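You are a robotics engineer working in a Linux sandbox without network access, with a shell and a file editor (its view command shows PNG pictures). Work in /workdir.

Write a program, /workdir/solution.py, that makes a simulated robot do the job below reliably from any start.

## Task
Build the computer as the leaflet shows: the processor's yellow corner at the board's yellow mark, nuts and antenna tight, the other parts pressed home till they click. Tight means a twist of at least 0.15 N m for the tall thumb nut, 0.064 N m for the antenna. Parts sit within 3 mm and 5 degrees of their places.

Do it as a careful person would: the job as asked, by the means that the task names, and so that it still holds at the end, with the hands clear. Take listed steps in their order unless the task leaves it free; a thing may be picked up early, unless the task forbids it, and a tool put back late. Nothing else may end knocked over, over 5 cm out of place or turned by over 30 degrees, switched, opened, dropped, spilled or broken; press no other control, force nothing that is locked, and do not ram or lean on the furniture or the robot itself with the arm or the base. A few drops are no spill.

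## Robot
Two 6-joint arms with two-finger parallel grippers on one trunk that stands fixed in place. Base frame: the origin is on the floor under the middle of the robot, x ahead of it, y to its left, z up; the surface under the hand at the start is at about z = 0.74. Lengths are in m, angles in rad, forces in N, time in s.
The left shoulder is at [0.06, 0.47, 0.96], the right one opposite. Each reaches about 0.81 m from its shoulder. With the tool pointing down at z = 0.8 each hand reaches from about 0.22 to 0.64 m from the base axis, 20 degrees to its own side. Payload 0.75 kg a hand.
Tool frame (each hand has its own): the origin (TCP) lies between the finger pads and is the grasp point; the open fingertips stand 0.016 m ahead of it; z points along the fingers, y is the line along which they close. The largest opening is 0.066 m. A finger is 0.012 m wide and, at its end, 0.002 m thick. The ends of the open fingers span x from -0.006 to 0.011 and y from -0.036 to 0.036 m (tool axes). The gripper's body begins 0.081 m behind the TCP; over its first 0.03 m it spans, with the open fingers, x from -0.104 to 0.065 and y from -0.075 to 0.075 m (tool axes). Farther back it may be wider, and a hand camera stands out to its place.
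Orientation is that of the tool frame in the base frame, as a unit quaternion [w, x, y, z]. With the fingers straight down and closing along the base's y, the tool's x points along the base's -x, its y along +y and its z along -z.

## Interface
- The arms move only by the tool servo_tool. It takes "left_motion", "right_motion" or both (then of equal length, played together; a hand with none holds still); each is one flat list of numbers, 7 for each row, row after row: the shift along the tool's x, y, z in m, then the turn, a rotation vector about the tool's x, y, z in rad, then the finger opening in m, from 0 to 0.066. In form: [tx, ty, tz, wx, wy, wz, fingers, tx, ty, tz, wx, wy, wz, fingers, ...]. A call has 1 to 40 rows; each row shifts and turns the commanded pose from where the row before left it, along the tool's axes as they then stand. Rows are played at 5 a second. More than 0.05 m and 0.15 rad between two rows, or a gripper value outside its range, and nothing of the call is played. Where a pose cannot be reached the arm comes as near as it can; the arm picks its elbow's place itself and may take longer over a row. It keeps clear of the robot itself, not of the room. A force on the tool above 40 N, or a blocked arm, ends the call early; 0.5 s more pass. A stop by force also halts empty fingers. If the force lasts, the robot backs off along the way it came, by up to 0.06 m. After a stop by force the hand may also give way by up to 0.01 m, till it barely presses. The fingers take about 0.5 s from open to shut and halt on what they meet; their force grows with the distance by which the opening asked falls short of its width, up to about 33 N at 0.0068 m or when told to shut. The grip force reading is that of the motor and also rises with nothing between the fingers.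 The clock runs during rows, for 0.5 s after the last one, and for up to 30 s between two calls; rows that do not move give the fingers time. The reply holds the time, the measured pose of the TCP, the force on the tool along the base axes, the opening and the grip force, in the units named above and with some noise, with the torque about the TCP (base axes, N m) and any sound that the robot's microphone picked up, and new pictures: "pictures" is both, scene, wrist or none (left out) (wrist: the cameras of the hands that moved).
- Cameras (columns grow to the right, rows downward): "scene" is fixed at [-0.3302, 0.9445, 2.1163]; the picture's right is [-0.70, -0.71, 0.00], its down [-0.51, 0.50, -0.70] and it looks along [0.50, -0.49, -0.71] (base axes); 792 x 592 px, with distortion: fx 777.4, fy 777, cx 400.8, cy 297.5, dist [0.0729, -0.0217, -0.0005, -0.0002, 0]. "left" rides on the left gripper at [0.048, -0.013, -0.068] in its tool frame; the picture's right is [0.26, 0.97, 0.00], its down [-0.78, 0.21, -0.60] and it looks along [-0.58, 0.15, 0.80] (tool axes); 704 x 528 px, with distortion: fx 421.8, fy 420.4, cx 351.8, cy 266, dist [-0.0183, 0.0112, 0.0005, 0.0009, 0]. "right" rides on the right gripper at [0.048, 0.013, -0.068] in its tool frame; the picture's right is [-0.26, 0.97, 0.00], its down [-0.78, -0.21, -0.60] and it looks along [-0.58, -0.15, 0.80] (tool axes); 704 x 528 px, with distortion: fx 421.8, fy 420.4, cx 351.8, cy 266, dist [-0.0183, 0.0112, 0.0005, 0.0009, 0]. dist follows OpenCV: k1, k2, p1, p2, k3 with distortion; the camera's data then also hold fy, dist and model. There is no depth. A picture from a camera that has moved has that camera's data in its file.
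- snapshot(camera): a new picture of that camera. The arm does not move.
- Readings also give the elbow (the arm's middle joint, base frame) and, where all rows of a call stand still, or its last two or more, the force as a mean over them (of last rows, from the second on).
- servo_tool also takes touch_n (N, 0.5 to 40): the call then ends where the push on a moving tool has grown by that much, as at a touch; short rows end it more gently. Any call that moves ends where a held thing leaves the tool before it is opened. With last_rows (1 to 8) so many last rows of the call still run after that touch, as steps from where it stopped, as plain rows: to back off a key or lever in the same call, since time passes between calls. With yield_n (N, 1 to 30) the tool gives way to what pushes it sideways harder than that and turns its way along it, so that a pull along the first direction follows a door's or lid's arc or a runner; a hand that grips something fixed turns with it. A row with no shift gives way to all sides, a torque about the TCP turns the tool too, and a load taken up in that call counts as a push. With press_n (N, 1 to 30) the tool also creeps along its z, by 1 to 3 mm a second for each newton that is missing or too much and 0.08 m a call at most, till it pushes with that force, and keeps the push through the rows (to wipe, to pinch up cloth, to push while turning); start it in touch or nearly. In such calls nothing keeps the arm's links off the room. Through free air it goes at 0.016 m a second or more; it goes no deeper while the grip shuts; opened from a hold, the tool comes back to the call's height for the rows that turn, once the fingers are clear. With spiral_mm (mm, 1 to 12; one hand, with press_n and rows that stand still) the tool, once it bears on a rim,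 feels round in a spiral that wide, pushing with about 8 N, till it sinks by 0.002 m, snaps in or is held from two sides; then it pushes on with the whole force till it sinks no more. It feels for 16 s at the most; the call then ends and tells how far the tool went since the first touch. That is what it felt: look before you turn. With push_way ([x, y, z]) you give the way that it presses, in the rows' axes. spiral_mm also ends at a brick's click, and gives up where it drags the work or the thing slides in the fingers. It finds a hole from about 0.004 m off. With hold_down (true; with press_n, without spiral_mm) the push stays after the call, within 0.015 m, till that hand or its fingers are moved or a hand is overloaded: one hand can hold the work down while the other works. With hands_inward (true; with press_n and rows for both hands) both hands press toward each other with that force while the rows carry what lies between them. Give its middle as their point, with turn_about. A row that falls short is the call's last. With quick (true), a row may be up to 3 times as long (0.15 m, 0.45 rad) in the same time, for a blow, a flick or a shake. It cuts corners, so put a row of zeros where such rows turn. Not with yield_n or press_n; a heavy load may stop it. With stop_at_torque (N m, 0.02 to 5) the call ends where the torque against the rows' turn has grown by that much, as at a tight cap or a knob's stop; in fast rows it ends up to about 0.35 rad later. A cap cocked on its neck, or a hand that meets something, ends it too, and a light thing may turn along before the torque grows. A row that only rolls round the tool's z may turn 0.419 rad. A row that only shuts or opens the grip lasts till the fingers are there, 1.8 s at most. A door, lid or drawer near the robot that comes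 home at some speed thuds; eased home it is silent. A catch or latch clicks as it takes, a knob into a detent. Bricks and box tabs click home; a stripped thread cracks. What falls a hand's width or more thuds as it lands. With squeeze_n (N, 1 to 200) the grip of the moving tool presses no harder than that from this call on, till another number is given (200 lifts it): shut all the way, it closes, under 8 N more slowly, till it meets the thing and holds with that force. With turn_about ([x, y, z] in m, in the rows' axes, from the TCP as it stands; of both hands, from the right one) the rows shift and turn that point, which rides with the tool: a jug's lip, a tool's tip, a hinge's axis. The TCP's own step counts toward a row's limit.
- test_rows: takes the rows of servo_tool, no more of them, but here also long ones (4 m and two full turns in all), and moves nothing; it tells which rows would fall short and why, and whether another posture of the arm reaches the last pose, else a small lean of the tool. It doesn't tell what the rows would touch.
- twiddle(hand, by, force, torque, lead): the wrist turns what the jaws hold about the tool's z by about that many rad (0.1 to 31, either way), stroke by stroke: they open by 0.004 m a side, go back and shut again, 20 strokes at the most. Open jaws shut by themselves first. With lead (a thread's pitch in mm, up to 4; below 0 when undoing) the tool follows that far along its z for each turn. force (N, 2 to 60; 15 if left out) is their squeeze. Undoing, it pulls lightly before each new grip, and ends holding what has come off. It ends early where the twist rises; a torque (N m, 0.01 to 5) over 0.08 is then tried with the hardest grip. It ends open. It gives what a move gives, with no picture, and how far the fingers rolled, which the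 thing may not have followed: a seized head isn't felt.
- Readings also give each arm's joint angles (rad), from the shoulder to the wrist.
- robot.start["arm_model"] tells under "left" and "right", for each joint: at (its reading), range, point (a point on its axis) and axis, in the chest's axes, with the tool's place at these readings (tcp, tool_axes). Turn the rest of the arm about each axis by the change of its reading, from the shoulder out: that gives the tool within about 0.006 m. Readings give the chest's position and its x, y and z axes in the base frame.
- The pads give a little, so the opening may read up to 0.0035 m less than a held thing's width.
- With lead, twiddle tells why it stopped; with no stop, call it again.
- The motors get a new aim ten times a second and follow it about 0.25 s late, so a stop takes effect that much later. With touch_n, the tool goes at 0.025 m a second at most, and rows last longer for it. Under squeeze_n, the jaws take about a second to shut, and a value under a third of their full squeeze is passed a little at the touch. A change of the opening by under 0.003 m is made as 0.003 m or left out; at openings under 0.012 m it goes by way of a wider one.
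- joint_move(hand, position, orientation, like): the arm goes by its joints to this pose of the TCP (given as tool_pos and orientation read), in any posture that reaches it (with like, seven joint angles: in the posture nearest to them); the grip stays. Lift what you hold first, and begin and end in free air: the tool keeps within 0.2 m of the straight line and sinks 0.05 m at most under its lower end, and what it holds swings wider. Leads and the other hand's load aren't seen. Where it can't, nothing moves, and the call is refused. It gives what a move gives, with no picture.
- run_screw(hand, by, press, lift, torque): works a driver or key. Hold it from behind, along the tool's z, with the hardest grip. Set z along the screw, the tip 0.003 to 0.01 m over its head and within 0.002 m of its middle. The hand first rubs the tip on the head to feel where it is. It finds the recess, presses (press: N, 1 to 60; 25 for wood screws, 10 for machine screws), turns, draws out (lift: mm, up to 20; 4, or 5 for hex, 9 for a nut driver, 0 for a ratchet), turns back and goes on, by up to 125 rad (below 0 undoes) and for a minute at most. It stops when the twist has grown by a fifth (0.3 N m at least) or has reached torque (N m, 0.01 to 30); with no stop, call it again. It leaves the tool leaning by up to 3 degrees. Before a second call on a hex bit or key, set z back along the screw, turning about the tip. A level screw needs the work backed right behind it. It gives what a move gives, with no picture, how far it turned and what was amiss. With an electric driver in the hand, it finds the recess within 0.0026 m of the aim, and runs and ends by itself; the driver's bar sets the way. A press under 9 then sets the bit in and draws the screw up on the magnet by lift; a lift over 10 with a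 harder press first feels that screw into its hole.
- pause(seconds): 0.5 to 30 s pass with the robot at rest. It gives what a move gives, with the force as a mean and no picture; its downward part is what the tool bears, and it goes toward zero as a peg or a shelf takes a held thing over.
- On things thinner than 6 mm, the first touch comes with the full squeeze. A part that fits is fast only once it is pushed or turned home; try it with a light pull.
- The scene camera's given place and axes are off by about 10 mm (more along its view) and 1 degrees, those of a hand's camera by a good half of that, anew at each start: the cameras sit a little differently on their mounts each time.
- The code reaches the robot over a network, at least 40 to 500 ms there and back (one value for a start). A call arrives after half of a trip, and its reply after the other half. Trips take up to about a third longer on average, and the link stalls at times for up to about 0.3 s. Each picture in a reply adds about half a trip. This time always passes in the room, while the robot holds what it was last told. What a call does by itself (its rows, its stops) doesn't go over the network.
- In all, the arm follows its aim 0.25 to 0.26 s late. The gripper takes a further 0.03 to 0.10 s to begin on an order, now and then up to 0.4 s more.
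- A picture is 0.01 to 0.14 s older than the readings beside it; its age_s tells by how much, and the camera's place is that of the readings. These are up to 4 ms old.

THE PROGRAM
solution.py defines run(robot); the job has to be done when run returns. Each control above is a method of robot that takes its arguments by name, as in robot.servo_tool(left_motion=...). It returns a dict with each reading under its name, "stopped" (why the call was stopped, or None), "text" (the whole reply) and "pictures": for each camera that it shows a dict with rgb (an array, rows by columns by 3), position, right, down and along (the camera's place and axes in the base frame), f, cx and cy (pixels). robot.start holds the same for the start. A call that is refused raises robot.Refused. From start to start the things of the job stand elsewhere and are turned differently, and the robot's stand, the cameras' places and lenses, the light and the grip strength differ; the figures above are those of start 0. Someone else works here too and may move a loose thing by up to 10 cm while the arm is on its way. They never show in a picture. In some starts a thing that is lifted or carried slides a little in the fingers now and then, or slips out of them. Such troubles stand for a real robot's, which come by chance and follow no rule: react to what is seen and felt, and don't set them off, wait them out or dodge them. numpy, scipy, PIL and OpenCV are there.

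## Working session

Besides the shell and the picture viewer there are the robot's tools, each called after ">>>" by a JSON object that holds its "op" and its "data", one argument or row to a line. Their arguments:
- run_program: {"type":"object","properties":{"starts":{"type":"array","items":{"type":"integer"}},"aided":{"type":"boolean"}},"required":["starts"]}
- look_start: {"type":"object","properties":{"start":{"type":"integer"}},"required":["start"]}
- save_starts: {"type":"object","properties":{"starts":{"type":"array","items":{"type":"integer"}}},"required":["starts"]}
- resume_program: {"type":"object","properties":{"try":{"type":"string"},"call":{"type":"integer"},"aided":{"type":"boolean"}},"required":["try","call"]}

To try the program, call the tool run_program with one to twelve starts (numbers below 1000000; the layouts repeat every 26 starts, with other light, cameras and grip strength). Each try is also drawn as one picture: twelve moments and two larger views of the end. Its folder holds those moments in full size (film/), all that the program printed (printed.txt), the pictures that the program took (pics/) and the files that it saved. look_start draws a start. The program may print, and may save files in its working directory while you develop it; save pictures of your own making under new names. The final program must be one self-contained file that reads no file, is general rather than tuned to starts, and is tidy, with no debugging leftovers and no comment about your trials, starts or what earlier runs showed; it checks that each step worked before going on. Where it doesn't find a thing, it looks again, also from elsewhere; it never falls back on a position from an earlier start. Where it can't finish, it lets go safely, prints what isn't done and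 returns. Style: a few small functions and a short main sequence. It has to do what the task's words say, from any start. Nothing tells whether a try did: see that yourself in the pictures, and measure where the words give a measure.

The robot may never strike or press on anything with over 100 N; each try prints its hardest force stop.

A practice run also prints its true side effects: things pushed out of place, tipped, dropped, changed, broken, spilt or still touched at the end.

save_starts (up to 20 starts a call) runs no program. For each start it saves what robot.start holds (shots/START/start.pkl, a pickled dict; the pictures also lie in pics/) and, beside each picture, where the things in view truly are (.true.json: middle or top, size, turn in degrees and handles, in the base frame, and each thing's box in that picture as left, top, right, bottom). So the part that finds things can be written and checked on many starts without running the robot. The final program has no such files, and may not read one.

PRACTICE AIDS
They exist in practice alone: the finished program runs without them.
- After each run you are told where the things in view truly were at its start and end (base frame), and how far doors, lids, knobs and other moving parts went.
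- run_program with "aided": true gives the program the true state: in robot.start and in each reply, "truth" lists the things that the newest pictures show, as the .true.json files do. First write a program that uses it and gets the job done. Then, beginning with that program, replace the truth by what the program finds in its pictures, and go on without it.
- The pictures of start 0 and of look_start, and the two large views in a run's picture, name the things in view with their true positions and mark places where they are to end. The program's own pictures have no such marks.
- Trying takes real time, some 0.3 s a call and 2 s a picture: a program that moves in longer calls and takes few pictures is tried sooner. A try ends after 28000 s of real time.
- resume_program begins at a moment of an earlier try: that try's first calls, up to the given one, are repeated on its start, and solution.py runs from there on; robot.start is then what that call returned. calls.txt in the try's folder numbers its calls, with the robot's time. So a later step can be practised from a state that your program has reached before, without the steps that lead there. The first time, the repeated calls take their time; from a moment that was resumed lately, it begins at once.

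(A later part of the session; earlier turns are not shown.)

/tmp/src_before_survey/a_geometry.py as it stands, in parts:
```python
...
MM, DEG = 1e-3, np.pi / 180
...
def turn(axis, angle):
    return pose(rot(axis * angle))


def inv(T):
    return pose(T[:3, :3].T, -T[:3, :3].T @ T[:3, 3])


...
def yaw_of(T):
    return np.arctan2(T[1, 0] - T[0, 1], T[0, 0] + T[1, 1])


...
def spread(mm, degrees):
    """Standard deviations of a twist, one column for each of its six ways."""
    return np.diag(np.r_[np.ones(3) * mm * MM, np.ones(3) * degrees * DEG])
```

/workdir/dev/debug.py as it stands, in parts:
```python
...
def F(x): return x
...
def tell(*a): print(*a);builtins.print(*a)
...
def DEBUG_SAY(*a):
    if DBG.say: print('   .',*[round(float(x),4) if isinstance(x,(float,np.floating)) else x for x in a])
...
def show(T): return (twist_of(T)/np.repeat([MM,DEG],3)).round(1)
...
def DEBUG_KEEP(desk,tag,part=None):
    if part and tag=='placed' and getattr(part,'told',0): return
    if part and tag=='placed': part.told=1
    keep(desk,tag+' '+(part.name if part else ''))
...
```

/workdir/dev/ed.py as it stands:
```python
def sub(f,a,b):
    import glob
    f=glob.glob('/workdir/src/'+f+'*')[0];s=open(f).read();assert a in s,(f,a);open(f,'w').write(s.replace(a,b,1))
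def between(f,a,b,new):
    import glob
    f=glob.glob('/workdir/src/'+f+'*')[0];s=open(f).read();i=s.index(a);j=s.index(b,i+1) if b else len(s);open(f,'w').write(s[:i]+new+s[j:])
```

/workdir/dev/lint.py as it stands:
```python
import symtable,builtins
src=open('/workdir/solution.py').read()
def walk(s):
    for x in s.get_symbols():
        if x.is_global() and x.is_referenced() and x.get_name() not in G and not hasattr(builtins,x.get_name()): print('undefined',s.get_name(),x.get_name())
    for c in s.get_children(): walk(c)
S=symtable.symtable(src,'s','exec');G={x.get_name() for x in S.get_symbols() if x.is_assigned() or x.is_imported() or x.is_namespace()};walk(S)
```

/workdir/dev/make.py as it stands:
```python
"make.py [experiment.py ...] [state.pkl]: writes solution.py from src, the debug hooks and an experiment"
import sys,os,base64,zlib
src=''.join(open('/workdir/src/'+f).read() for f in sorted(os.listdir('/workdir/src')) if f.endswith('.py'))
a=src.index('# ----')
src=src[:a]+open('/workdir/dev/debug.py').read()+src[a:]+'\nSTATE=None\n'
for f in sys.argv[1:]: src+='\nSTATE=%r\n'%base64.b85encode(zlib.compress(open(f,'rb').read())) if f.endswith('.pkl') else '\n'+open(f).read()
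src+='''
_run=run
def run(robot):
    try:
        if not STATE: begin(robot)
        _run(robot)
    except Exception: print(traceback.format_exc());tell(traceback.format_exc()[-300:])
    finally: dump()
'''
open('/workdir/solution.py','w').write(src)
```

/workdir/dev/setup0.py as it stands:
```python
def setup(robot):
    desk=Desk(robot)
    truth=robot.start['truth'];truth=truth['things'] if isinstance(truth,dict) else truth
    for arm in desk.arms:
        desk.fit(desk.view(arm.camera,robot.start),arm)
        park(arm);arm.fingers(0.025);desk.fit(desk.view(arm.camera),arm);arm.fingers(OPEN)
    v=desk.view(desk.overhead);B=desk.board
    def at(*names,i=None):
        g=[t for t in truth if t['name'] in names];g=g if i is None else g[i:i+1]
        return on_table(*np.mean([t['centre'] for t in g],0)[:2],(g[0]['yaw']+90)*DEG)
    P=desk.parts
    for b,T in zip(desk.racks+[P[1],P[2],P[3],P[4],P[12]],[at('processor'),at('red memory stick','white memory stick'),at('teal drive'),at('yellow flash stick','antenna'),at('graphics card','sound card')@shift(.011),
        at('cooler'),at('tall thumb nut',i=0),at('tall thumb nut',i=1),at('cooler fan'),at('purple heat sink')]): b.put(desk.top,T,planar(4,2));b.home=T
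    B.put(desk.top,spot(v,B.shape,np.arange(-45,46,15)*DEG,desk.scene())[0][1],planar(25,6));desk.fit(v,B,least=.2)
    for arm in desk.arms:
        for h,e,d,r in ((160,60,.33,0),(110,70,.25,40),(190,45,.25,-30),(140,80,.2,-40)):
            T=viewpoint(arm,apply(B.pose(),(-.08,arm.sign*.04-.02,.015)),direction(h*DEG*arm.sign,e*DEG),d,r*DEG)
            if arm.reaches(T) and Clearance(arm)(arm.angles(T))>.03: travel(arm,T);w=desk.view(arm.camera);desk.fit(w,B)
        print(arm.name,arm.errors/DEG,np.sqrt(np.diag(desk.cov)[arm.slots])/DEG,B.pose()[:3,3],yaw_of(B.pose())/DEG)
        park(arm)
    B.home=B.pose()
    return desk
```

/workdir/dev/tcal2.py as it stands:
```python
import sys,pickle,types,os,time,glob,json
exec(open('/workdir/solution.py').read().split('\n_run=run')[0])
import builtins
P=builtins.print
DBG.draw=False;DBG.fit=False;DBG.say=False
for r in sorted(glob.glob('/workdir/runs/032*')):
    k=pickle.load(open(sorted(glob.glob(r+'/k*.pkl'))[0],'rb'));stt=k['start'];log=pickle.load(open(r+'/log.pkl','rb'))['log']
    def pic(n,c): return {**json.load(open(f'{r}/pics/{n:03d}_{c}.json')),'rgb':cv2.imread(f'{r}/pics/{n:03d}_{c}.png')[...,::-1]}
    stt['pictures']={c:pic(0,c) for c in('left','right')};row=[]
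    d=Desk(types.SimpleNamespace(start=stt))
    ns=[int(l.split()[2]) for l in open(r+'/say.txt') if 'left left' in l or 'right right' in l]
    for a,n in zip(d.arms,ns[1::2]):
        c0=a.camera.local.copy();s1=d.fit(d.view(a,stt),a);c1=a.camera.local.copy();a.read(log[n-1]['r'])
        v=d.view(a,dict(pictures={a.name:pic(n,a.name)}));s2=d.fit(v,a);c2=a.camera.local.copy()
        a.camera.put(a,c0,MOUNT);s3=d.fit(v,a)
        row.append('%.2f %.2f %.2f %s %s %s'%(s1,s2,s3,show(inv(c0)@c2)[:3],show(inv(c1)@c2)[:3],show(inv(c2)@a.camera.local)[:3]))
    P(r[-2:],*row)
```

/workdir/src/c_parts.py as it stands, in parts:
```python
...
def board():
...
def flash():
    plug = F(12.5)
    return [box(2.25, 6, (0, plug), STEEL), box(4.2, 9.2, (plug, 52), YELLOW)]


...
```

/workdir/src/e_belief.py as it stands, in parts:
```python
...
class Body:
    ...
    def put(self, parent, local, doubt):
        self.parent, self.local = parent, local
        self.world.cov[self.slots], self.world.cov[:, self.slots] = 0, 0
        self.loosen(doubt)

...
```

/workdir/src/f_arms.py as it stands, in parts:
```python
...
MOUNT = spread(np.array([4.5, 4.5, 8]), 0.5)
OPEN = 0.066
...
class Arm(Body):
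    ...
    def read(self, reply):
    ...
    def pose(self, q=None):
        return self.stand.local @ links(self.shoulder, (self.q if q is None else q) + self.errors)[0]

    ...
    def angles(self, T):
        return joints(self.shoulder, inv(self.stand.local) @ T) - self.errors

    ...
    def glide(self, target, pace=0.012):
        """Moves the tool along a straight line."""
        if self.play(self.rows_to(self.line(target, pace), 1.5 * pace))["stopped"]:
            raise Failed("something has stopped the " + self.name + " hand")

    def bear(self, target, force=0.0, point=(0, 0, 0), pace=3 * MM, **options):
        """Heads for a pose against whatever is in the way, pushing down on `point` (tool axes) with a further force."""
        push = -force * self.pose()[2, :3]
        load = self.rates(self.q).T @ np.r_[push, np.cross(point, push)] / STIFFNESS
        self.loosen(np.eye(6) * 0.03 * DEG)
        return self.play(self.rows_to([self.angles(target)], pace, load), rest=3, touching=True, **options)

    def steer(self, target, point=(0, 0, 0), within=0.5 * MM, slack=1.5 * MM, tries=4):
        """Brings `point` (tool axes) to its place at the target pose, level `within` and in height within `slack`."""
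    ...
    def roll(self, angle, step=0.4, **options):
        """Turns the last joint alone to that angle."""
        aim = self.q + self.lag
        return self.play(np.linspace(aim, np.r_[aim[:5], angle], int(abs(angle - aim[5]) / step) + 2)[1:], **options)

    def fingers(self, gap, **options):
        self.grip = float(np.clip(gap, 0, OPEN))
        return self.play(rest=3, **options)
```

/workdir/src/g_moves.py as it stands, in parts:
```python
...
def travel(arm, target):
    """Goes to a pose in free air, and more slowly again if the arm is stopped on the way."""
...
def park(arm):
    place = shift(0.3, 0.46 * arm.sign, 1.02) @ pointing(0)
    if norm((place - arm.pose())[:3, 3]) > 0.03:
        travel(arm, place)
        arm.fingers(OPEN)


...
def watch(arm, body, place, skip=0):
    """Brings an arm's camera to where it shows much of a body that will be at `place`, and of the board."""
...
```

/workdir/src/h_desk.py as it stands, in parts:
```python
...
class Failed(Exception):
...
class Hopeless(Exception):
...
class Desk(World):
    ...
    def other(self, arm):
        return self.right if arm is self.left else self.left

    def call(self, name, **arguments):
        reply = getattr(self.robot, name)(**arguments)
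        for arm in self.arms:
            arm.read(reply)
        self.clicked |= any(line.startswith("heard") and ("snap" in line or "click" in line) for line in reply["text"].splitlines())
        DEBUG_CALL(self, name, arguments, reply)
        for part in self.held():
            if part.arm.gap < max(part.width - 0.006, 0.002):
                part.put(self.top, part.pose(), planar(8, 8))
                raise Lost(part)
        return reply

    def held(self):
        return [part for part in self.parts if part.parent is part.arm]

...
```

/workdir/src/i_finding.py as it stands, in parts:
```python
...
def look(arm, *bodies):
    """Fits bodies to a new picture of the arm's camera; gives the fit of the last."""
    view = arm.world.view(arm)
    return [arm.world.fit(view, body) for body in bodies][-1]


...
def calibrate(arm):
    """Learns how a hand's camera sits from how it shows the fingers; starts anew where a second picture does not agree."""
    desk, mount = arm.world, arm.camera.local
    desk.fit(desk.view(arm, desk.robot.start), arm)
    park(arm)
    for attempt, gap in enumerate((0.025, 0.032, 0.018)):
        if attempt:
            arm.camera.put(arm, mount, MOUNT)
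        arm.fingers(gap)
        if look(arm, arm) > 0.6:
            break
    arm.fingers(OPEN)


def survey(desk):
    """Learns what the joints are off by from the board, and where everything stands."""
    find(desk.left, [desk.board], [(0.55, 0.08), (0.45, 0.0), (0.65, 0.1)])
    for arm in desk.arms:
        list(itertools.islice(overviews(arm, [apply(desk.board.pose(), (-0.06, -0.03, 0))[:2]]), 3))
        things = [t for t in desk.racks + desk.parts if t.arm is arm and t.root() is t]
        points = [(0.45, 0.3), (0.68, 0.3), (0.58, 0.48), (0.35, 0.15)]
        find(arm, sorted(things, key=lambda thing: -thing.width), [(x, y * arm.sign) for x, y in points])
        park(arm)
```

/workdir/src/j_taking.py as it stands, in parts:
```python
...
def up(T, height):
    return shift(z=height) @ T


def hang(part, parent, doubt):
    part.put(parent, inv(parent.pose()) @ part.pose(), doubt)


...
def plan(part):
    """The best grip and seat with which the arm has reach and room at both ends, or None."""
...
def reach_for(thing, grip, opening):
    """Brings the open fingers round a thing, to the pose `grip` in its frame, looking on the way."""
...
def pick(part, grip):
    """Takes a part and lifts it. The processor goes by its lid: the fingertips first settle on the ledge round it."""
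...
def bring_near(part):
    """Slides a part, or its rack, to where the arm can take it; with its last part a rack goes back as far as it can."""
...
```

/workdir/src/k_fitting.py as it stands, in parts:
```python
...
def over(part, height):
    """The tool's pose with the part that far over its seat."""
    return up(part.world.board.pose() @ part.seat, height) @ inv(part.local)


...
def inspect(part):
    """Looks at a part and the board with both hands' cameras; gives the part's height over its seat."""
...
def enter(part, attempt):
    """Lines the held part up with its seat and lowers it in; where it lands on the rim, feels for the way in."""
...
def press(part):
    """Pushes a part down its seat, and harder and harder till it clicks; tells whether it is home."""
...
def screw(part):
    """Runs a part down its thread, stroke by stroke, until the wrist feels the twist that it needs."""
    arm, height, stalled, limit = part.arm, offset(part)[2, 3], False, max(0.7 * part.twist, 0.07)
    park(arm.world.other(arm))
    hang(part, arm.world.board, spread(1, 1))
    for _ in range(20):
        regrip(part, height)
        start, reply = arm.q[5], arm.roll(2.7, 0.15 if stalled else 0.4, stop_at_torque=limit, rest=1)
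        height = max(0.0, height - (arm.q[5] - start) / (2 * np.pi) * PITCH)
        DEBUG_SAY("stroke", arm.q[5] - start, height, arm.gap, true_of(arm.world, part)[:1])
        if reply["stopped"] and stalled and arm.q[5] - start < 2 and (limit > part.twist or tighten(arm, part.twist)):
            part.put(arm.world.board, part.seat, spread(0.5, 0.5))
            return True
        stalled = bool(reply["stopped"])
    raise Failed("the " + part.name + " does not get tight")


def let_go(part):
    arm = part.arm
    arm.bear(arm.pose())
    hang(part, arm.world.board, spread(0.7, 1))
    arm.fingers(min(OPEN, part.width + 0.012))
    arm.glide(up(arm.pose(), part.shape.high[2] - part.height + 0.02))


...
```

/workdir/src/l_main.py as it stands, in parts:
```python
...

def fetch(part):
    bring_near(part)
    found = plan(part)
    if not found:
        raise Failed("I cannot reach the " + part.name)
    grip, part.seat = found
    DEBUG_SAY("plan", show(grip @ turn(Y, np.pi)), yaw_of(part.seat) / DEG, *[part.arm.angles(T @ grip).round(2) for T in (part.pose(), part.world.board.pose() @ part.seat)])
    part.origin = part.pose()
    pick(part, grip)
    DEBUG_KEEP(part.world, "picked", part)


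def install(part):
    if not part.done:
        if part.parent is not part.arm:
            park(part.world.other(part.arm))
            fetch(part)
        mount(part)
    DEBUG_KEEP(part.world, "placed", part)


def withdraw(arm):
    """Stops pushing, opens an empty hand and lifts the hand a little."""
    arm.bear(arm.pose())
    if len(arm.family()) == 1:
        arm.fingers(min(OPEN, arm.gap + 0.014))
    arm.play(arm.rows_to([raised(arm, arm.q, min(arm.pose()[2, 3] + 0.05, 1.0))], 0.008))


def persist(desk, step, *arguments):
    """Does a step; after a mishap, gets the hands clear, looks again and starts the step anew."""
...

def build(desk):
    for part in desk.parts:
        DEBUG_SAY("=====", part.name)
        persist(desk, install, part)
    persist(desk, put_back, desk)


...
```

```bash
cd /workdir && head -14 runs/032_start27/calls.txt | cut -c1-150; head -14 runs/032_start36/calls.txt | cut -c1-150; python3 - <<'E'
s=open('/workdir/dev/tcal2.py').read()
s=s.replace("a.name:pic(n,a.name)","a.name:pic(int(os.path.basename(sorted(glob.glob(f'{r}/pics/*_{a.name}.png'))[1])[:3]),a.name)")
open('/workdir/dev/tcal2.py','w').write(s)
E
cd /tmp && python3 /workdir/dev/tcal2.py
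```

```text
1 2.7 s servo_tool
2 4.0 s servo_tool
3 5.5 s servo_tool
4 6.4 s servo_tool
5 8.5 s servo_tool
6 12.1 s servo_tool
7 13.5 s servo_tool
8 15.0 s servo_tool
9 15.9 s servo_tool
10 17.6 s servo_tool
11 20.7 s servo_tool
12 21.6 s servo_tool
13 24.7 s servo_tool
14 25.7 s servo_tool
1 2.0 s servo_tool
2 3.3 s servo_tool
3 4.7 s servo_tool
4 5.5 s servo_tool
5 7.1 s servo_tool
6 10.9 s servo_tool
7 12.1 s servo_tool
8 13.6 s servo_tool
9 14.4 s servo_tool
10 16.4 s servo_tool
11 19.4 s servo_tool
12 20.3 s servo_tool
13 23.1 s servo_tool
14 23.9 s servo_tool
27 0.48 0.75 0.73 [-2.1 -3.5  6.1] [-0. -0.  0.] [-0.1 -0.   0.4] 0.64 0.83 0.84 [0.5 1.5 1.9] [ 0.  -0.1  0.1] [-0.1 -0.1  0.4]
28 0.56 0.84 0.84 [  1.2  -3.7 -16.8] [0. 0. 0.] [-0.  -0.1  0.2] 0.52 0.78 0.78 [ 7.7 -3.4 10.9] [ 0.1 -0.1  0. ] [ 0.  -0.1 -0.1]
29 0.56 0.83 0.83 [ 0.7  0.8 11.1] [ 0.1 -0.1  0.1] [-0.1 -0.1  0.4] 0.55 0.80 0.81 [ 0.8  5.7 -4.1] [ 0.  0. -0.] [ 0.1 -0.  -0.3]
30 0.53 0.65 0.65 [-7.8 -3.9 -3.6] [-0. -0.  0.] [0.  0.  0.2] 0.50 0.86 0.90 [ 3.9 -7.9  0.4] [ 0.  -0.1 -0. ] [ 1.3  0.  -0.4]
31 0.63 0.90 0.89 [ 2.1 -0.3 -5.5] [ 0. -0.  0.] [-0.1 -0.1  0.2] 0.59 0.95 0.95 [-0.9 -8.5  7.8] [ 0.1 -0.1  0.1] [-0.5 -0.   0.2]
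33 0.46 0.82 0.82 [ 1.4  2.  -0.7] [-0. -0.  0.] [-0.3 -0.   0. ] 0.54 0.86 0.86 [ 2.2 -1.9 -2.5] [ 0.1 -0.1  0. ] [ 0.1 -0.1  0.1]
34 0.59 0.89 0.89 [ -1.    2.4 -14.9] [-0.1 -0.   0. ] [ 0.2 -0.1 -0.1] 0.62 0.93 0.93 [-0.7 -2.1  2.3] [-0.  -0.1  0. ] [-0.4 -0.  -0. ]
36 0.49 0.60 0.44 [-1.4  4.1 16.1] [ 0. -0. -0.] [ -2.7   5.1 -19.9] 0.59 0.75 0.75 [ 0.9  1.4 12.6] [ 0.1 -0.1  0.1] [-0.  -0.1  0.4]
39 0.70 0.84 0.84 [0.8 0.2 6.7] [ 0.  0. -0.] [ 0.1  0.  -0.1] 0.71 0.85 0.85 [ 2.  -1.1  4.9] [ 0. -0. -0.] [ 0.3 -0.  -0.1]
40 0.63 0.87 0.87 [ 1.7 -1.9 -1.4] [ 0.  -0.1 -0. ] [ 0.  -0.  -0.1] 0.61 0.92 0.92 [-1.5 -1.2  3.3] [-0.  -0.1  0. ] [ 0.3 -0.1  0.3]
41 0.48 0.92 0.92 [ 0.5 -3.   7.1] [ 0.3 -0.3  0.1] [ 0.1 -0.1  0.1] 0.52 0.65 0.69 [ 9.9 -5.4 -9. ] [ 0.1 -0.   0.1] [-0.5 -0.2  0.6]
49 0.57 0.92 0.92 [-0.  -4.3  6.9] [ 0. -0.  0.] [ 0.1 -0.  -0. ] 0.57 0.93 0.93 [-2.4 -0.7  1.4] [-0.  -0.1 -0. ] [ 0.3 -0.1 -0.1]
```

```bash
cd /workdir && python3 - <<'E'
exec(open('/workdir/dev/ed.py').read())
between('i','    for attempt, gap in enumerate','\n\ndef survey','''    arm.fingers(0.025)
    for least in (0.55, 0.6, 0.5, 0.35):
        if look(arm, arm) > least:
            return arm.fingers(OPEN)
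        arm.camera.put(arm, mount, MOUNT)
        arm.roll(arm.q[5] + 0.6, rest=1)
    raise Hopeless("the " + arm.name + " camera does not show the fingers")
''')
sub('h','''        reply = getattr(self.robot, name)(**arguments)
''','''        try:
            reply = getattr(self.robot, name)(**arguments)
        except self.robot.Refused as error:
            raise Failed("a move was refused: " + str(error)) from error
''')
sub('k','''            part.put(arm.world.board, part.seat, spread(0.5, 0.5))
            return True
''','''            return part.put(arm.world.board, part.seat, spread(0.5, 0.5))
''')
between('k','def let_go(part):',None,'''def let_go(part, onto):
    arm = part.arm
    arm.bear(arm.pose())
    hang(part, onto, spread(0.7, 1))
    arm.fingers(min(OPEN, part.width + 0.012))
    arm.glide(up(arm.pose(), part.shape.high[2] - part.height + 0.02))


def mount(part):
    """Carries the held part to its seat and, with the other hand's camera watching, puts it in."""
    arm, desk = part.arm, part.world
    travel(arm, over(part, part.depth + 0.025))
    watch(desk.other(arm), part, up(desk.board.pose() @ part.seat, part.depth), 3 * part.mounts)
    part.mounts += 1
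    inspect(part)
    desk.clicked = False
    if not any(enter(part, attempt) and (part.twist or press(part)) for attempt in range(5)):
        raise Failed("the " + part.name + " does not go in")


def release(part):
    """Lets go of a part in its seat; one that neither clicked nor was screwed on has to be seen lying flat."""
    part.done = part.clicks or bool(part.twist)
    let_go(part, part.world.board)
    if inspect(part) > 2.6 * MM and not part.done:
        raise Failed("the " + part.name + " does not lie flat")
    part.done = True
''')
between('l','def fetch(part):','def withdraw','''def fetch(part):
    """Takes a part up; one that is already on its thread is only reached for."""
    park(part.world.other(part.arm))
    bring_near(part)
    found = plan(part)
    if not found:
        raise Failed("I cannot reach the " + part.name)
    grip, part.seat = found
    DEBUG_SAY("plan", show(grip @ turn(Y, np.pi)), yaw_of(part.seat) / DEG, *[part.arm.angles(T @ grip).round(2) for T in (part.pose(), part.world.board.pose() @ part.seat)])
    if part.twist and part.parent is part.world.board:
        return reach_for(part, grip, part.width + 0.018)
    part.origin = part.pose()
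    pick(part, grip)
    DEBUG_KEEP(part.world, "picked", part)


def install(part):
    if not part.done:
        if part.parent is not part.arm:
            fetch(part)
        if part.parent is part.arm:
            mount(part)
        if part.twist:
            screw(part)
        release(part)
    DEBUG_KEEP(part.world, "placed", part)


''')
between('l','def build(desk):',None,'''def hands_off(desk):
    """Sets a part that is still held down where it came from, and takes the hands out of the way."""
    for part in desk.held():
        place = part.origin @ inv(part.local)
        travel(part.arm, up(place, 0.04))
        part.arm.steer(up(place, 0.02), part.local[:3, 3])
        part.arm.bear(place, 2, part.local[:3, 3])
        let_go(part, desk.top)
    for arm in desk.arms:
        park(arm)


def build(desk):
    for part in desk.parts:
        DEBUG_SAY("=====", part.name)
        persist(desk, install, part)
    persist(desk, put_back, desk)


def run(robot):
    desk = Desk(robot)
    try:
        for arm in desk.arms:
            persist(desk, calibrate, arm)
        persist(desk, survey, desk)
        DEBUG_KEEP(desk, "surveyed")
        persist(desk, draw_board, desk)
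        DEBUG_KEEP(desk, "drawn")
        build(desk)
    except (Failed, Hopeless) as error:
        tell("Stopped:", error)
    try:
        persist(desk, hands_off, desk)
    except (Failed, Hopeless) as error:
        tell("The hands are not clear:", error)
    left = [part.name for part in desk.parts if not part.done]
    tell("Not done: " + ", ".join(left) if left else "The computer is built.")
''')
sub('c','''    plug = F(12.5)
''','''    plug = 12.5
''')
E
cat dev/xb.py dev/xp.py; python3 dev/make.py && python3 dev/lint.py; grep -n "Refused" dev/fake.py dev/dry.py | head
```

```text
def run(robot):
    desk=restore(robot)
    build(desk)
    for arm in desk.arms: park(arm)
def run(robot):
    desk = Desk(robot)
    survey(desk)
    DEBUG_KEEP(desk, "surveyed")
    persist(desk, draw_board, desk)
    DEBUG_KEEP(desk, "drawn")
    for p in desk.parts[:2]:
        DEBUG_SAY("=====", p.name)
        persist(desk, install, p)
dev/fake.py:7:    Refused=RuntimeError
```

>>> {"op": "run_program", "data": {
  "starts": [36,27,41,49]
}}

```text
start 36: the program ran to its end; ended at 2059 s after 1144 calls; force stops 0; side effects: none; picture: runs/034_start36/film.png
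truly, at the start (base frame, m): processor middle [0.688, 0.318, 0.759], turned -108.0 degrees; cooler middle [0.614, 0.418, 0.754], turned -73.0 degrees; tall thumb nut middle [0.586, 0.553, 0.76], turned -116.0 degrees; tall thumb nut middle [0.508, 0.526, 0.76], turned -107.0 degrees; cooler fan middle [0.655, 0.54, 0.748], turned -69.0 degrees; red memory stick middle [0.433, 0.417, 0.763], turned -91.0 degrees; white memory stick middle [0.434, 0.455, 0.763], turned -91.0 degrees; white memory stick middle [0.432, 0.379, 0.763], turned -91.0 degrees; red memory stick middle [0.431, 0.341, 0.763], turned -91.0 degrees; graphics card middle [0.636, -0.218, 0.782], turned -87.0 degrees; sound card middle [0.587, -0.221, 0.773], turned -87.0 degrees; teal drive middle [0.49, -0.11, 0.794], turned -92.0 degrees; teal drive middle [0.489, -0.158, 0.794], turned -92.0 degrees; purple heat sink middle [0.486, -0.27, 0.748], turned -78.0 degrees; yellow flash stick middle [0.317, -0.028, 0.77], turned -104.0 degrees; antenna middle [0.303, -0.086, 0.801], turned -104.0 degrees
truly, at the end (base frame, m): red memory stick middle [0.436, 0.224, 0.778], turned -89.0 degrees; white memory stick middle [0.436, 0.201, 0.778], turned -89.0 degrees; white memory stick middle [0.437, 0.085, 0.779], turned 91.0 degrees; red memory stick middle [0.438, 0.062, 0.778], turned 91.0 degrees; graphics card middle [0.336, 0.162, 0.798], turned -89.0 degrees; sound card middle [0.287, 0.177, 0.788], turned -89.0 degrees; teal drive middle [0.46, -0.023, 0.801], turned -89.0 degrees; teal drive middle [0.46, 0.008, 0.801], turned -89.0 degrees; purple heat sink middle [0.318, 0.046, 0.768], turned -90.0 degrees; yellow flash stick middle [0.36, -0.012, 0.777], turned -89.0 degrees;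 antenna middle [0.3, -0.013, 0.808], turned -85.0 degrees; memory holder middle [0.432, 0.398, 0.75], turned -91.0 degrees
96 mishap I have lost the processor
108 mishap I have lost the processor
793 mishap I have lost the heat sink
1134 mishap I have lost the holder
The computer is built.
calls 1144 pictures 257 clock 2059.3 cpu 127

start 27: the program ran to its end; ended at 730 s after 382 calls; force stops 0; side effects: none; picture: runs/034_start27/film.png
truly, at the start (base frame, m): processor middle [0.682, 0.31, 0.759], turned -102.0 degrees; cooler middle [0.678, 0.437, 0.754], turned -90.0 degrees; tall thumb nut middle [0.57, 0.554, 0.76], turned -60.0 degrees; tall thumb nut middle [0.396, 0.415, 0.76], turned -106.0 degrees; cooler fan middle [0.643, 0.566, 0.748], turned -106.0 degrees; red memory stick middle [0.517, 0.412, 0.763], turned -84.0 degrees; white memory stick middle [0.514, 0.45, 0.763], turned -84.0 degrees; white memory stick middle [0.521, 0.374, 0.763], turned -84.0 degrees; red memory stick middle [0.525, 0.337, 0.763], turned -84.0 degrees; graphics card middle [0.67, -0.21, 0.782], turned -94.0 degrees; sound card middle [0.621, -0.207, 0.773], turned -94.0 degrees; teal drive middle [0.506, -0.12, 0.794], turned -90.0 degrees; teal drive middle [0.506, -0.168, 0.794], turned -90.0 degrees; purple heat sink middle [0.544, -0.268, 0.748], turned -66.0 degrees; yellow flash stick middle [0.379, -0.154, 0.77], turned -117.0 degrees; antenna middle [0.352, -0.208, 0.801], turned -117.0 degrees
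truly, at the end (base frame, m): cooler middle [0.417, 0.165, 0.783], turned -91.0 degrees; tall thumb nut middle [0.464, 0.164, 0.793], turned -118.0 degrees; tall thumb nut middle [0.372, 0.165, 0.793], turned 161.0 degrees; cooler fan middle [0.643, 0.566, 0.748], turned -106.0 degrees; red memory stick middle [0.517, 0.412, 0.763], turned -84.0 degrees; white memory stick middle [0.514, 0.45, 0.763], turned -84.0 degrees; white memory stick middle [0.521, 0.374, 0.763], turned -84.0 degrees; red memory stick middle [0.525, 0.337, 0.763], turned -84.0 degrees; graphics card middle [0.67, -0.21, 0.782], turned -94.0 degrees; sound card middle [0.621, -0.207, 0.773], turned -94.0 degrees; teal drive middle [0.506, -0.12, 0.794], turned -90.0 degrees; teal drive middle [0.506, -0.168, 0.794], turned -90.0 degrees; yellow flash stick middle [0.379, -0.154, 0.77], turned -117.0 degrees; antenna middle [0.352, -0.208, 0.801], turned -117.0 degrees; computer test frame middle [0.372, 0.133, 0.762], turned -91.0 degrees; memory holder middle [0.519, 0.393, 0.75], turned -84.0 degrees
374 mishap I have lost the thumb nut
(T, self.edges), self.normals @ T[:3, :3].T
                                             ~~~~~^^^^^^^^^^^^^^^^^
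  File "solution.py", line 116, in apply
    return np.asarray(points) @ T[:3, :3].T + T[:3, 3]
                                ~^^^^^^^^
TypeError: 'NoneType' object is not subscriptable

calls 382 pictures 74 clock 729.7 cpu 39

start 41: the program ran to its end; ended at 1810 s after 1076 calls; force stops 1, the hardest at 40 N; side effects: gc sound is still touched; picture: runs/034_start41/film.png
truly, at the start (base frame, m): processor middle [0.649, 0.233, 0.759], turned -113.0 degrees; cooler middle [0.674, 0.324, 0.754], turned -98.0 degrees; tall thumb nut middle [0.508, 0.45, 0.76], turned -105.0 degrees; tall thumb nut middle [0.51, 0.407, 0.76], turned -53.0 degrees; cooler fan middle [0.743, 0.438, 0.748], turned -58.0 degrees; red memory stick middle [0.515, 0.284, 0.763], turned -87.0 degrees; white memory stick middle [0.513, 0.322, 0.763], turned -87.0 degrees; white memory stick middle [0.517, 0.246, 0.763], turned -87.0 degrees; red memory stick middle [0.519, 0.208, 0.763], turned -87.0 degrees; graphics card middle [0.734, -0.275, 0.782], turned -86.0 degrees; sound card middle [0.684, -0.278, 0.773], turned -86.0 degrees; teal drive middle [0.581, -0.222, 0.794], turned -79.0 degrees; teal drive middle [0.59, -0.269, 0.794], turned -79.0 degrees; purple heat sink middle [0.45, -0.284, 0.748], turned -101.0 degrees; yellow flash stick middle [0.351, -0.181, 0.77], turned -74.0 degrees; antenna middle [0.367, -0.239, 0.801], turned -74.0 degrees
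truly, at the end (base frame, m): cooler middle [0.389, 0.045, 0.783], turned -89.0 degrees; tall thumb nut middle [0.344, 0.044, 0.793], turned 179.0 degrees; tall thumb nut middle [0.436, 0.045, 0.793], turned 173.0 degrees; cooler fan middle [0.389, 0.045, 0.805], turned -89.0 degrees; red memory stick middle [0.387, 0.125, 0.778], turned -89.0 degrees; white memory stick middle [0.387, 0.102, 0.778], turned -89.0 degrees; white memory stick middle [0.388, -0.014, 0.778], turned -89.0 degrees; red memory stick middle [0.389, -0.037, 0.779], turned -89.0 degrees; graphics card middle [0.287, 0.063, 0.798], turned -89.0 degrees; sound card middle [0.226, -0.459, 0.786], turned 179.0 degrees; teal drive middle [0.411, -0.092, 0.801], turned -89.0 degrees; teal drive middle [0.411, -0.123, 0.801], turned -89.0 degrees; purple heat sink middle [0.269, -0.053, 0.768], turned -89.0 degrees; antenna holder middle [0.358, -0.21, 0.751], turned -74.0 degrees; memory holder middle [0.515, 0.267, 0.75], turned -86.0 degrees; drive holder middle [0.58, -0.248, 0.751], turned -79.0 degrees
976 mishap the fingers have missed the sound card
995 mishap the fingers have missed the sound card
1014 mishap the fingers have missed the sound card
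1035 mishap the fingers have missed the sound card
1055 mishap the fingers have missed the sound card
1074 mishap the fingers have missed the sound card
Stopped: the fingers have missed the sound card
Not done: sound card
calls 1076 pictures 227 clock 1809.7 cpu 103

start 49: the program ran to its end; ended at 736 s after 333 calls; force stops 0; side effects: none; picture: runs/034_start49/film.png
truly, at the start (base frame, m): processor middle [0.645, 0.253, 0.759], turned -107.0 degrees; cooler middle [0.646, 0.341, 0.754], turned -92.0 degrees; tall thumb nut middle [0.663, 0.45, 0.76], turned -61.0 degrees; tall thumb nut middle [0.541, 0.41, 0.76], turned -104.0 degrees; cooler fan middle [0.75, 0.356, 0.748], turned -86.0 degrees; red memory stick middle [0.453, 0.308, 0.763], turned -79.0 degrees; white memory stick middle [0.445, 0.345, 0.763], turned -79.0 degrees; white memory stick middle [0.46, 0.27, 0.763], turned -79.0 degrees; red memory stick middle [0.467, 0.233, 0.763], turned -79.0 degrees; graphics card middle [0.756, -0.311, 0.782], turned -89.0 degrees; sound card middle [0.706, -0.312, 0.773], turned -89.0 degrees; teal drive middle [0.547, -0.235, 0.794], turned -88.0 degrees; teal drive middle [0.549, -0.283, 0.794], turned -88.0 degrees; purple heat sink middle [0.433, -0.245, 0.748], turned -99.0 degrees; yellow flash stick middle [0.326, -0.117, 0.77], turned -73.0 degrees; antenna middle [0.343, -0.175, 0.801], turned -73.0 degrees
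truly, at the end (base frame, m): cooler middle [0.391, 0.044, 0.783], turned -90.0 degrees; tall thumb nut middle [0.583, 0.452, 0.749], turned -86.0 degrees; tall thumb nut middle [0.438, 0.043, 0.793], turned -120.0 degrees; cooler fan middle [0.75, 0.356, 0.748], turned -86.0 degrees; red memory stick middle [0.453, 0.308, 0.763], turned -79.0 degrees; white memory stick middle [0.445, 0.345, 0.763], turned -79.0 degrees; white memory stick middle [0.46, 0.27, 0.763], turned -79.0 degrees; red memory stick middle [0.467, 0.233, 0.763], turned -79.0 degrees; graphics card middle [0.756, -0.311, 0.782], turned -89.0 degrees; sound card middle [0.706, -0.312, 0.773], turned -89.0 degrees; teal drive middle [0.547, -0.235, 0.794], turned -88.0 degrees; teal drive middle [0.549, -0.283, 0.794], turned -88.0 degrees; purple heat sink middle [0.433, -0.245, 0.748], turned -99.0 degrees; antenna middle [0.355, -0.228, 0.801], turned -54.0 degrees; memory holder middle [0.456, 0.289, 0.75], turned -79.0 degrees; antenna holder middle [0.338, -0.203, 0.751], turned -54.0 degrees
307 mishap I have lost the thumb nut
Stopped: I cannot find the thumb nut
Not done: thumb nut, fan, white memory stick, white memory stick, red memory stick, red memory stick, drive, drive, flash stick, heat sink, antenna, graphics card, sound card
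calls 333 pictures 78 clock 735.4 cpu 45
```

```bash
cd /workdir; cat > dev/say.sh <<'E'
# say.sh RUN START FROM TO [width] : the log between two calls
d=$(ls -d /workdir/runs/$(printf %03d $((10#$1)))_start${2}* | head -1)
awk -v a=${3:-0} -v b=${4:-99999} '{ if ($2=="fit") n=$3; else if ($1==">"||$1=="!") n=$2; else if ($2=="#") n=$3; else if ($3=="#") n=$4; else if ($2=="kept") n=$3; if (n+0>=a && n+0<=b) print }' $d/say.txt | cut -c1-${5:-170}
E
bash dev/say.sh 34 27 340 400 | grep -v "stroke\|stop_at" | tail -42
```

```text
  File "solution.py", line 1648, in run
    build(desk)
    ~~~~~^^^^^^
  File "solution.py", line 1635, in build
    persist(desk, install, part)
    ~~~~~~~^^^^^^^^^^^^^^^^^^^^^
  File "solution.py", line 1611, in persist
    find_again(mishap.thing)
    ~~~~~~~~~~^^^^^^^^^^^^^^
  File "solution.py", line 1179, in find_again
    find(arm, [thing], [(x, y), (x - 0.08, y + 0.05), (x + 0.06, y - 0.05)])
    ~~~~^^^^^^^^^^^^^^^^^^^^^^^^^^^^^^^^^^^^^^^^^^^^^^^^^^^^^^^^^^^^^^^^^^^^
  File "solution.py", line 1166, in find
    for view in overviews(arm, points):
                ~~~~~~~~~^^^^^^^^^^^^^
  File "solution.py", line 1159, in overviews
    arm.world.fit(view, thing, [planar(0.4, 0.2)], 0.55)
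    ~~~~~~~~~~~~~^^^^^^^^^^^^^^^^^^^^^^^^^^^^^^^^^^^^^^^
  File "solution.py", line 679, in fit
    trial = self.measure(view, body, doubt)
  File "solution.py", line 665, in measure
    scene = [(body.whole(), T)] + self.scene(body.family())
              ~~~~~~~~~~^^
  File "solution.py", line 649, in whole
    return Shape(self.shape.solids + [s.placed(b.local) for b in self.family()[1:] for s in b.shape.solids])
                                      ~~~~~~~~^^^^^^^^^
  File "solution.py", line 173, in placed
    twin.corners, twin.edges, twin.normals = apply(T, self.corners), apply(T, self.edges), self.normals @ T[:3, :3].T
                                             ~~~~~^^^^^^^^^^^^^^^^^
  File "solution.py", line 116, in apply
    return np.asarray(points) @ T[:3, :3].T + T[:3, 3]
                                ~^^^^^^^^
TypeError: 'NoneType' object is not subscriptable

(T, self.edges), self.normals @ T[:3, :3].T
                                             ~~~~~^^^^^^^^^^^^^^^^^
  File "solution.py", line 116, in apply
    return np.asarray(points) @ T[:3, :3].T + T[:3, 3]
                                ~^^^^^^^^
TypeError: 'NoneType' object is not subscriptable

calls 382 pictures 74 clock 729.7 cpu 39
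```

```bash
cd /workdir && bash dev/say.sh 34 49 262 312 | grep -v "stroke\|stop_at" | tail -42
```

```text
   . twists [0.   0.24 0.22 0.19 0.11 0.11 0.08 0.17 0.25 0.27 0.28 0.25] 0.0197
   . fit 305 left board 0.75 900 u 1.6 [-0.6  0.8 -0.6 -0.1  0.1  0.3]
   . fit 305 left thumb nut 0.75 212 u 1.6 [-0.4 -0.7  1.1  0.  -0.  -0.2]
  > 305 [ 0.  0.  0. -0.  0.  0.] [-0.4 -0.7  1.   0.  -0.  -0.2] [0.75 0.75] F [ 0.  -0.3 -5.6]  
== kept 305 placed thumb nut t 661.9
   . ===== thumb nut
   . plan [ -4.6   0.   45.3   0.  -15.    0. ] -90.0 [-0.03  0.89  1.11 -0.    0.87 -0.01] [-0.92  0.59  1.57 -0.23  0.78  0.78]
   . left travel [0.656 0.449 0.828] spare 0.0064 2
   . fit 307 left thumb nut 0.03 234 u 0.4 [ 0.4 -0.3  0.2 -0.  -0.   0.4]
   . fit 307 left thumb nut 0.06 231 u 1.5 [13.2  6.9  0.1  0.  -0.  -2. ]
307 mishap I have lost the thumb nut
== kept 307 mishap  t 668.4
   . left travel [0.561 0.459 1.011] spare 0.007 1
```

```bash
cd /workdir && bash dev/say.sh 34 41 935 996 | tail -42
```

```text
   . fit 951 left graphics card 0.59 622 u 1.7 [ 0.6 -1.1 -0.2 -0.9 -0.2  0.1]
   . fit 951 left graphics card 0.59 619 u 0.9 [ 1.1 -1.6 -0.3 -1.2 -0.5 -0. ]
   . fit 952 right board 0.71 189 u 1.1 [ 0.1 -0.  -0.  -0.   0.  -0.2]
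   . fit 952 right graphics card 0.41 636 u 1.4 [-0.8 -0.1 -0.3 -0.3  0.5  0.2]
   . fit 952 right graphics card 0.39 668 u 2.3 [ 1.9 10.6  3.5  2.4 -1.5  1.3]
  > 952 [ 0.2  1.1  2.   0.2 -0.1  0.1] [-0.2 -0.4  1.4 -0.9  0.3  0.3] [0.78 0.71 0.59 0.41] F [-2.2 -2.3  5.1]  
press 5 # 953 p [289.3  51.3 829.7] lag [ -0.  18.   9.   1.  -3. -13.] F [-2.9 -7.  10.6] gap 26.6
press 11 # 954 p [289.2  50.8 829.6] lag [  3.  33.  14. -11. -18.  -4.] F [-4.5 -7.4 12.9] gap 26.6
press 17 # 955 p [288.8  51.1 829.3] lag [  2.  49.  20. -21. -21.  -0.] F [-1.6 -2.6 18.7] gap 26.6
  ! 956 servo_tool {} None ['heard: snap']
press 22 # 956 p [289.   50.4 828.6] lag [  3.  62.  23. -30. -24.  -2.] F [-2.8 -5.1 23.7] gap 26.6
   . fit 960 left board 0.7 900 u 1.2 [ 0.2 -0.1 -0.   0.   0.   0.1]
   . fit 960 left graphics card 0.62 721 u 0.6 [ 0.2 -0.4 -0.2  0.2  0.  -0.1]
   . fit 960 left graphics card 0.63 719 u 0.4 [ 0.5 -0.8 -0.4  0.1 -0.1 -0.2]
   . fit 961 right board 0.58 900 u 1.5 [-0.5 -0.6  0.1  0.   0.1 -0.2]
   . fit 961 right board 0.58 900 u 0.5 [-0.5 -0.9  0.2  0.   0.  -0.2]
   . fit 961 right graphics card 0.67 747 u 2.0 [-0.7  0.9 -0.2  0.1  0.7  0.1]
  > 961 [-0.1 -0.5 -0.6 -0.2 -0.1  0.4] [-0.5 -0.1 -1.   0.1  0.7  0.5] [0.7  0.58 0.62 0.67] F [ 3.2  3.4 -7.3]  
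== kept 961 placed graphics card t 1651.2
   . ===== sound card
   . left travel [0.3  0.46 1.02] spare 0.007 1
   . move card rack 1.5389 [ -0.  -50.1  51.3  27.4 -27.4  86.9] 0.0 [  0.   0.   0.   0.   0. -30.]
   . right travel [ 0.644 -0.325  0.845] spare 0.0061 3
   . fit 965 right card rack 0.6 540 u 2.9 [-2.  -0.5 -2.1 -0.2  0.2 -0. ]
   . fit 965 right card rack 0.72 541 u 2.7 [-2.2 -3.3 -2.1 -0.3  0.2 -0.5]
   . fit 967 right card rack 0.66 463 u 1.0 [ 0.2  0.4  0.1 -0.  -0.   0.1]
   . fit 967 right sound card 0.62 219 u 0.9 [ 0.1 -0.1 -0.1  0.7  0.1 -0.5]
   . at grip [-0.2  0.5  0.1  0.3 -0.2 -0.2]
shut # 976 p [ 641.2 -324.3  794. ] lag [ 1.  5. -2. -1.  1.  2.] F [-1.2 -0.9  3.5] gap 1.1
976 mishap the fingers have missed the sound card
== kept 976 mishap  t 1675.3
   . move card rack 1.5111 [ -0.  -50.1  51.3  27.4 -27.4  86.9] 0.0 [  0.   0.   0.   0.   0. -30.]
   . right travel [ 0.642 -0.325  0.845] spare 0.0048 1
   . fit 984 right card rack 0.84 532 u 1.5 [-0.1  0.2 -0.3 -0.1 -0.1  0.2]
   . fit 986 right card rack 0.78 475 u 1.4 [ 0.4  0.4  0.  -0.  -0.1 -0. ]
   . fit 986 right sound card 0.65 206 u 0.2 [-0.1 -0.  -0.   0.1  0.  -0. ]
   . at grip [-1.1 -0.3  0.7 -0.2 -0.1 -0.3]
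shut # 995 p [ 642.8 -324.   793.6] lag [-1.  5. -1.  1.  1.  1.] F [-8.7 -0.9  3.3] gap 1.1
995 mishap the fingers have missed the sound card
== kept 995 mishap  t 1700.2
   . move card rack 1.5114 [ -0.  -50.1  51.3  27.4 -27.4  86.9] 0.0 [  0.   0.   0.   0.   0. -30.]
   . right travel [ 0.642 -0.325  0.845] spare 0.0046 1
```

```bash
cd /workdir && bash dev/say.sh 34 27 280 374 | grep -v "stop_at\|^ \{2\}File\|^    " | tail -42; python3 dev/lg.py 2>&1 | head -3; cat dev/lg.py
```

```text
   . fit 290 right thumb nut 0.51 61 u 0.9 [ 0.8 -0.2 -0.6 -0.1  3.1  0. ]
   . fit 291 left board 0.79 900 u 1.6 [-0.   0.8 -0.3  0.1 -0.1 -0.2]
   . fit 291 left thumb nut 0.26 279 u 2.8 [-0.8  0.1 -1.2 -1.1 -0.7 -0.4]
   . fit 291 left thumb nut 0.31 272 u 1.0 [-0.3  0.2 -2.7 -0.6 -0.3 -0.1]
  > 291 [-0.2  3.1 34.2  0.8  0.5  0.6] [ 0.9  2.6 33.6  0.6  3.7  0.6] [0.86 0.79 0.51 0.  ] F [-3.2  4.8  1.6]  
   . fit 293 right board 0.87 900 u 1.0 [-0.1 -0.4 -0.   0.  -0.   0.1]
   . fit 293 right thumb nut 0.3 64 u 0.2 [-0.1  0.  -0.1  0.   0.1 -0. ]
   . fit 293 right thumb nut 0.66 67 u 0.5 [-0.2  0.2 -2.5  0.3 -0.5 -0.1]
   . fit 294 left board 0.76 900 u 1.5 [ 0.3 -0.2 -0.2 -0.  -0.  -0.2]
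   . fit 294 left thumb nut 0.44 276 u 0.5 [-0.2 -0.1  0.  -0.4  0.3 -0. ]
  > 294 [ 0.8 -0.3 11.2  0.2  0.3 -0.3] [-0.3  0.2  9.  -0.1 -0.1 -0.3] [0.87 0.76 0.66 0.44] F [ 7.9 -9.1 -3.9]  
   . fit 299 right board 0.88 900 u 1.3 [ 0.1  0.5  0.1  0.  -0.   0.2]
   . fit 299 right thumb nut 0.61 67 u 0.2 [ 0.   0.   0.1 -0.  -0.   0. ]
   . fit 299 right thumb nut 0.59 66 u 0.0 [ 0.2 -0.   0.2 -0.  -0.2  0. ]
   . fit 300 left board 0.75 900 u 1.4 [ 0.  -0.4  0.2 -0.  -0.   0. ]
   . fit 300 left thumb nut 0.46 274 u 0.7 [-0.1  0.  -0.1  0.2  0.1  0.2]
  > 300 [ 0.1 -0.3 12.8  0.2  0.  -0.1] [ 0.4 -0.3 13.7  0.4  0.1  0.1] [0.88 0.75 0.61 0.46] F [ 1.2 -1.7 -4.3]  
   . fit 306 right board 0.86 900 u 1.3 [-0.2 -0.3 -0.1  0.   0.  -0.1]
   . fit 306 right thumb nut 0.61 67 u 1.4 [ 1.  -0.1 -0.3 -0.  -0.5  0. ]
   . fit 306 right thumb nut 0.67 64 u 0.3 [ 1.   0.2 -0.5  0.2  0.  -0. ]
   . fit 307 left board 0.74 900 u 0.9 [-0.   0.4 -0.1  0.   0.   0.1]
   . fit 307 left thumb nut 0.48 275 u 0.9 [-0.6 -0.1  0.1 -0.   0.7  0.1]
  > 307 [-0.8 -0.3  5.7  0.   0.2  0.2] [-0.3 -0.3  5.6 -0.   0.4  0.3] [0.86 0.74 0.61 0.48] F [-6.8  6.9  5.1]  
   . right travel [ 0.3  -0.46  1.02] spare 0.007 1
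   . stroke 5.375 0.0047 0.0198 ('',)
   . stroke 5.363 0.0039 0.0194 ('',)
   . stroke 5.384 0.003 0.0193 ('',)
   . stroke 5.381 0.0022 0.0196 ('',)
   . stroke 5.377 0.0013 0.0198 ('',)
   . stroke 5.365 0.0005 0.0194 ('',)
   . stroke 5.378 0.0 0.0194 ('',)
   . stroke 1.815 0.0 0.0 ('',)
374 mishap I have lost the thumb nut
== kept 374 mishap  t 714.5
   . left travel [0.308 0.224 1.011] spare 0.007 1
Traceback (most recent call last):
TypeError: 'NoneType' object is not subscriptable

(T, self.edges), self.normals @ T[:3, :3].T
TypeError: 'NoneType' object is not subscriptable

calls 382 pictures 74 clock 729.7 cpu 39
Traceback (most recent call last):
  File "/workdir/dev/lg.py", line 4, in <module>
    D=pickle.load(open(glob.glob(f'/workdir/runs/{sys.argv[1]}*')[0]+'/log.pkl','rb'))['log'];s=sys.argv[4];k=int(s=='right')
"lg.py run from to side"
import pickle,numpy as np,sys,glob
np.set_printoptions(precision=3,suppress=True,linewidth=200)
D=pickle.load(open(glob.glob(f'/workdir/runs/{sys.argv[1]}*')[0]+'/log.pkl','rb'))['log'];s=sys.argv[4];k=int(s=='right')
for l in D:
    if int(sys.argv[2])<=l['n']<=int(sys.argv[3]):
        r=l['r'];m=np.reshape(l['args'].get(s+'_motion',[]),(-1,7))
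        print(l['n'],r['clock'],len(m),(np.linalg.norm(m[:8,:3],axis=1)*1e3).round().astype(int),l['q'][k],'F',r[s+'_ft_force'],'gap',r[s+'_finger_gap'],np.array(r[s+'_tool_pos'])*1e3,(r['stopped'] or '')[:20])
```

```bash
cd /workdir && bash dev/say.sh 34 49 150 305 | grep -v "stop_at\| fit " | tail -52 | cut -c1-150
```

```text
   . at grip [ 0.9  0.9  0.3 -0.1  0.2  0.1]
shut # 166 p [641.8 342.5 773.4] lag [  0. -24.   0.  -6.   2.  12.] F [13.  -2.7 -0.2] gap 55.4
== kept 167 picked cooler t 371.7
   . left travel [0.387 0.041 0.841] spare 0.007 2
   . watch 7
   . right travel [ 0.447 -0.06   0.958] spare 0.007 1
  > 171 [ 5.   5.3 42.8  0.9 -1.5 -0.1] [ 4.7  5.3 42.4  0.8 -1.5 -0.2] [0.63 0.98 0.69 0.8 ] F [0.1 1.2 1.5]  
  > 174 [ 0.8 -1.4 18.4 -0.4 -0.3  0.1] [ 0.3 -1.4 17.  -0.4 -0.2 -0. ] [0.7  0.95 0.69 0.8 ] F [-1.9  2.8  1.4]  
  > 180 [-0.7 -0.8 16.2 -0.1 -0.  -0.3] [-0.5 -0.7 15.7 -0.2 -0.  -0.2] [0.67 0.94 0.66 0.76] F [-1.3  1.   0.5]  
  > 184 [-1.   0.7  8.3  0.2  0.3  0.5] [-1.   0.3  8.   0.2  0.4  0.5] [0.68 0.95 0.73 0.77] F [-0.4  1.4  2. ]  
  > 187 [-1.2  0.5  2.8  0.   0.3 -0. ] [-1.   0.7  2.6  0.   0.4  0.1] [0.68 0.93 0.74 0.77] F [-1.   4.6  2. ]  
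press 5 # 188 p [385.5  41.  802.3] lag [-3. 19.  4. -2. -4. -9.] F [-0.8  3.4  4.7] gap 55.4
  > 190 [-0.8  1.   0.2  0.1  0.4 -0.1] [-1.   0.8 -0.1  0.3  0.1  0.1] [0.7  0.87 0.72 0.75] F [-1.6  3.3  6.4]  
  > 195 [-1.   0.7 -0.1  0.3  0.1  0.1] [-1.   1.   0.1  0.6 -0.2 -0.1] [0.72 0.8  0.77 0.89] F [ 1.8 -0.7 -6.4]  
== kept 195 placed cooler t 425.4
   . ===== thumb nut
   . right travel [ 0.3  -0.46  1.02] spare 0.007 1
   . plan [ -1.5   2.6  45.2  -5.2  -9.1 -59.8] 0.0 [-0.06  0.63  1.61 -0.21  0.8   1.11] [-0.83  0.79  1.17 -0.05  1.    0.22]
   . left travel [0.537 0.411 0.828] spare 0.007 3
   . at grip [ 0.6  0.3 -0.3 -0.3 -0.2  0.2]
shut # 205 p [536.7 411.9 785.2] lag [-0.  5.  1.  1.  1.  5.] F [0.6 0.6 6.9] gap 19.3
== kept 206 picked thumb nut t 451.0
   . left travel [0.434 0.043 0.853] spare 0.0011 2
   . watch 9
   . right travel [ 0.504 -0.105  0.914] spare 0.007 1
  > 210 [ 6.1  3.1 33.1  1.1 -0.5  0.4] [ 6.8  2.6 32.9  1.  -0.3  0.6] [0.68 0.87 0.8  0.65] F [-5.8  6.7  1.9]  
  > 213 [ 2.8 -2.1 18.3 -0.1 -0.6  0.2] [ 1.9 -1.8 17.3 -0.2 -0.4  0.1] [0.68 0.84 0.8  0.67] F [1.2 0.6 2.9]  
  > 219 [ 0.4  0.2 12.3 -0.  -0.2 -0.1] [ 0.2  0.  12.  -0.1 -0.2 -0.1] [0.7  0.78 0.77 0.66] F [-3.2  2.8  1.4]  
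  > 222 [-0.7  0.5  5.8  0.1  0.1  0.1] [-0.2 -0.1  5.5 -0.2  0.1  0. ] [0.68 0.79 0.78 0.64] F [-7.1  8.8  4.4]  
   . right travel [ 0.3  -0.46  1.02] spare 0.007 1
   . stroke 5.416 0.0046 0.0198 ('',)
   . stroke 5.369 0.0038 0.0196 ('',)
   . stroke 5.381 0.0029 0.0193 ('',)
   . stroke 5.372 0.0021 0.0194 ('',)
   . stroke 5.379 0.0012 0.0198 ('',)
   . stroke 5.379 0.0004 0.0197 ('',)
   . stroke 5.371 0.0 0.0193 ('',)
   . stroke 0.361 0.0 0.0194 ('',)
   . stroke 0.047 0.0 0.0196 ('',)
   . twists [0.   0.24 0.22 0.19 0.11 0.11 0.08 0.17 0.25 0.27 0.28 0.25] 0.0197
  > 305 [ 0.  0.  0. -0.  0.  0.] [-0.4 -0.7  1.   0.  -0.  -0.2] [0.75 0.75] F [ 0.  -0.3 -5.6]  
== kept 305 placed thumb nut t 661.9
   . ===== thumb nut
   . plan [ -4.6   0.   45.3   0.  -15.    0. ] -90.0 [-0.03  0.89  1.11 -0.    0.87 -0.01] [-0.92  0.59  1.57 -0.23  0.78  0.78]
   . left travel [0.656 0.449 0.828] spare 0.0064 2
```

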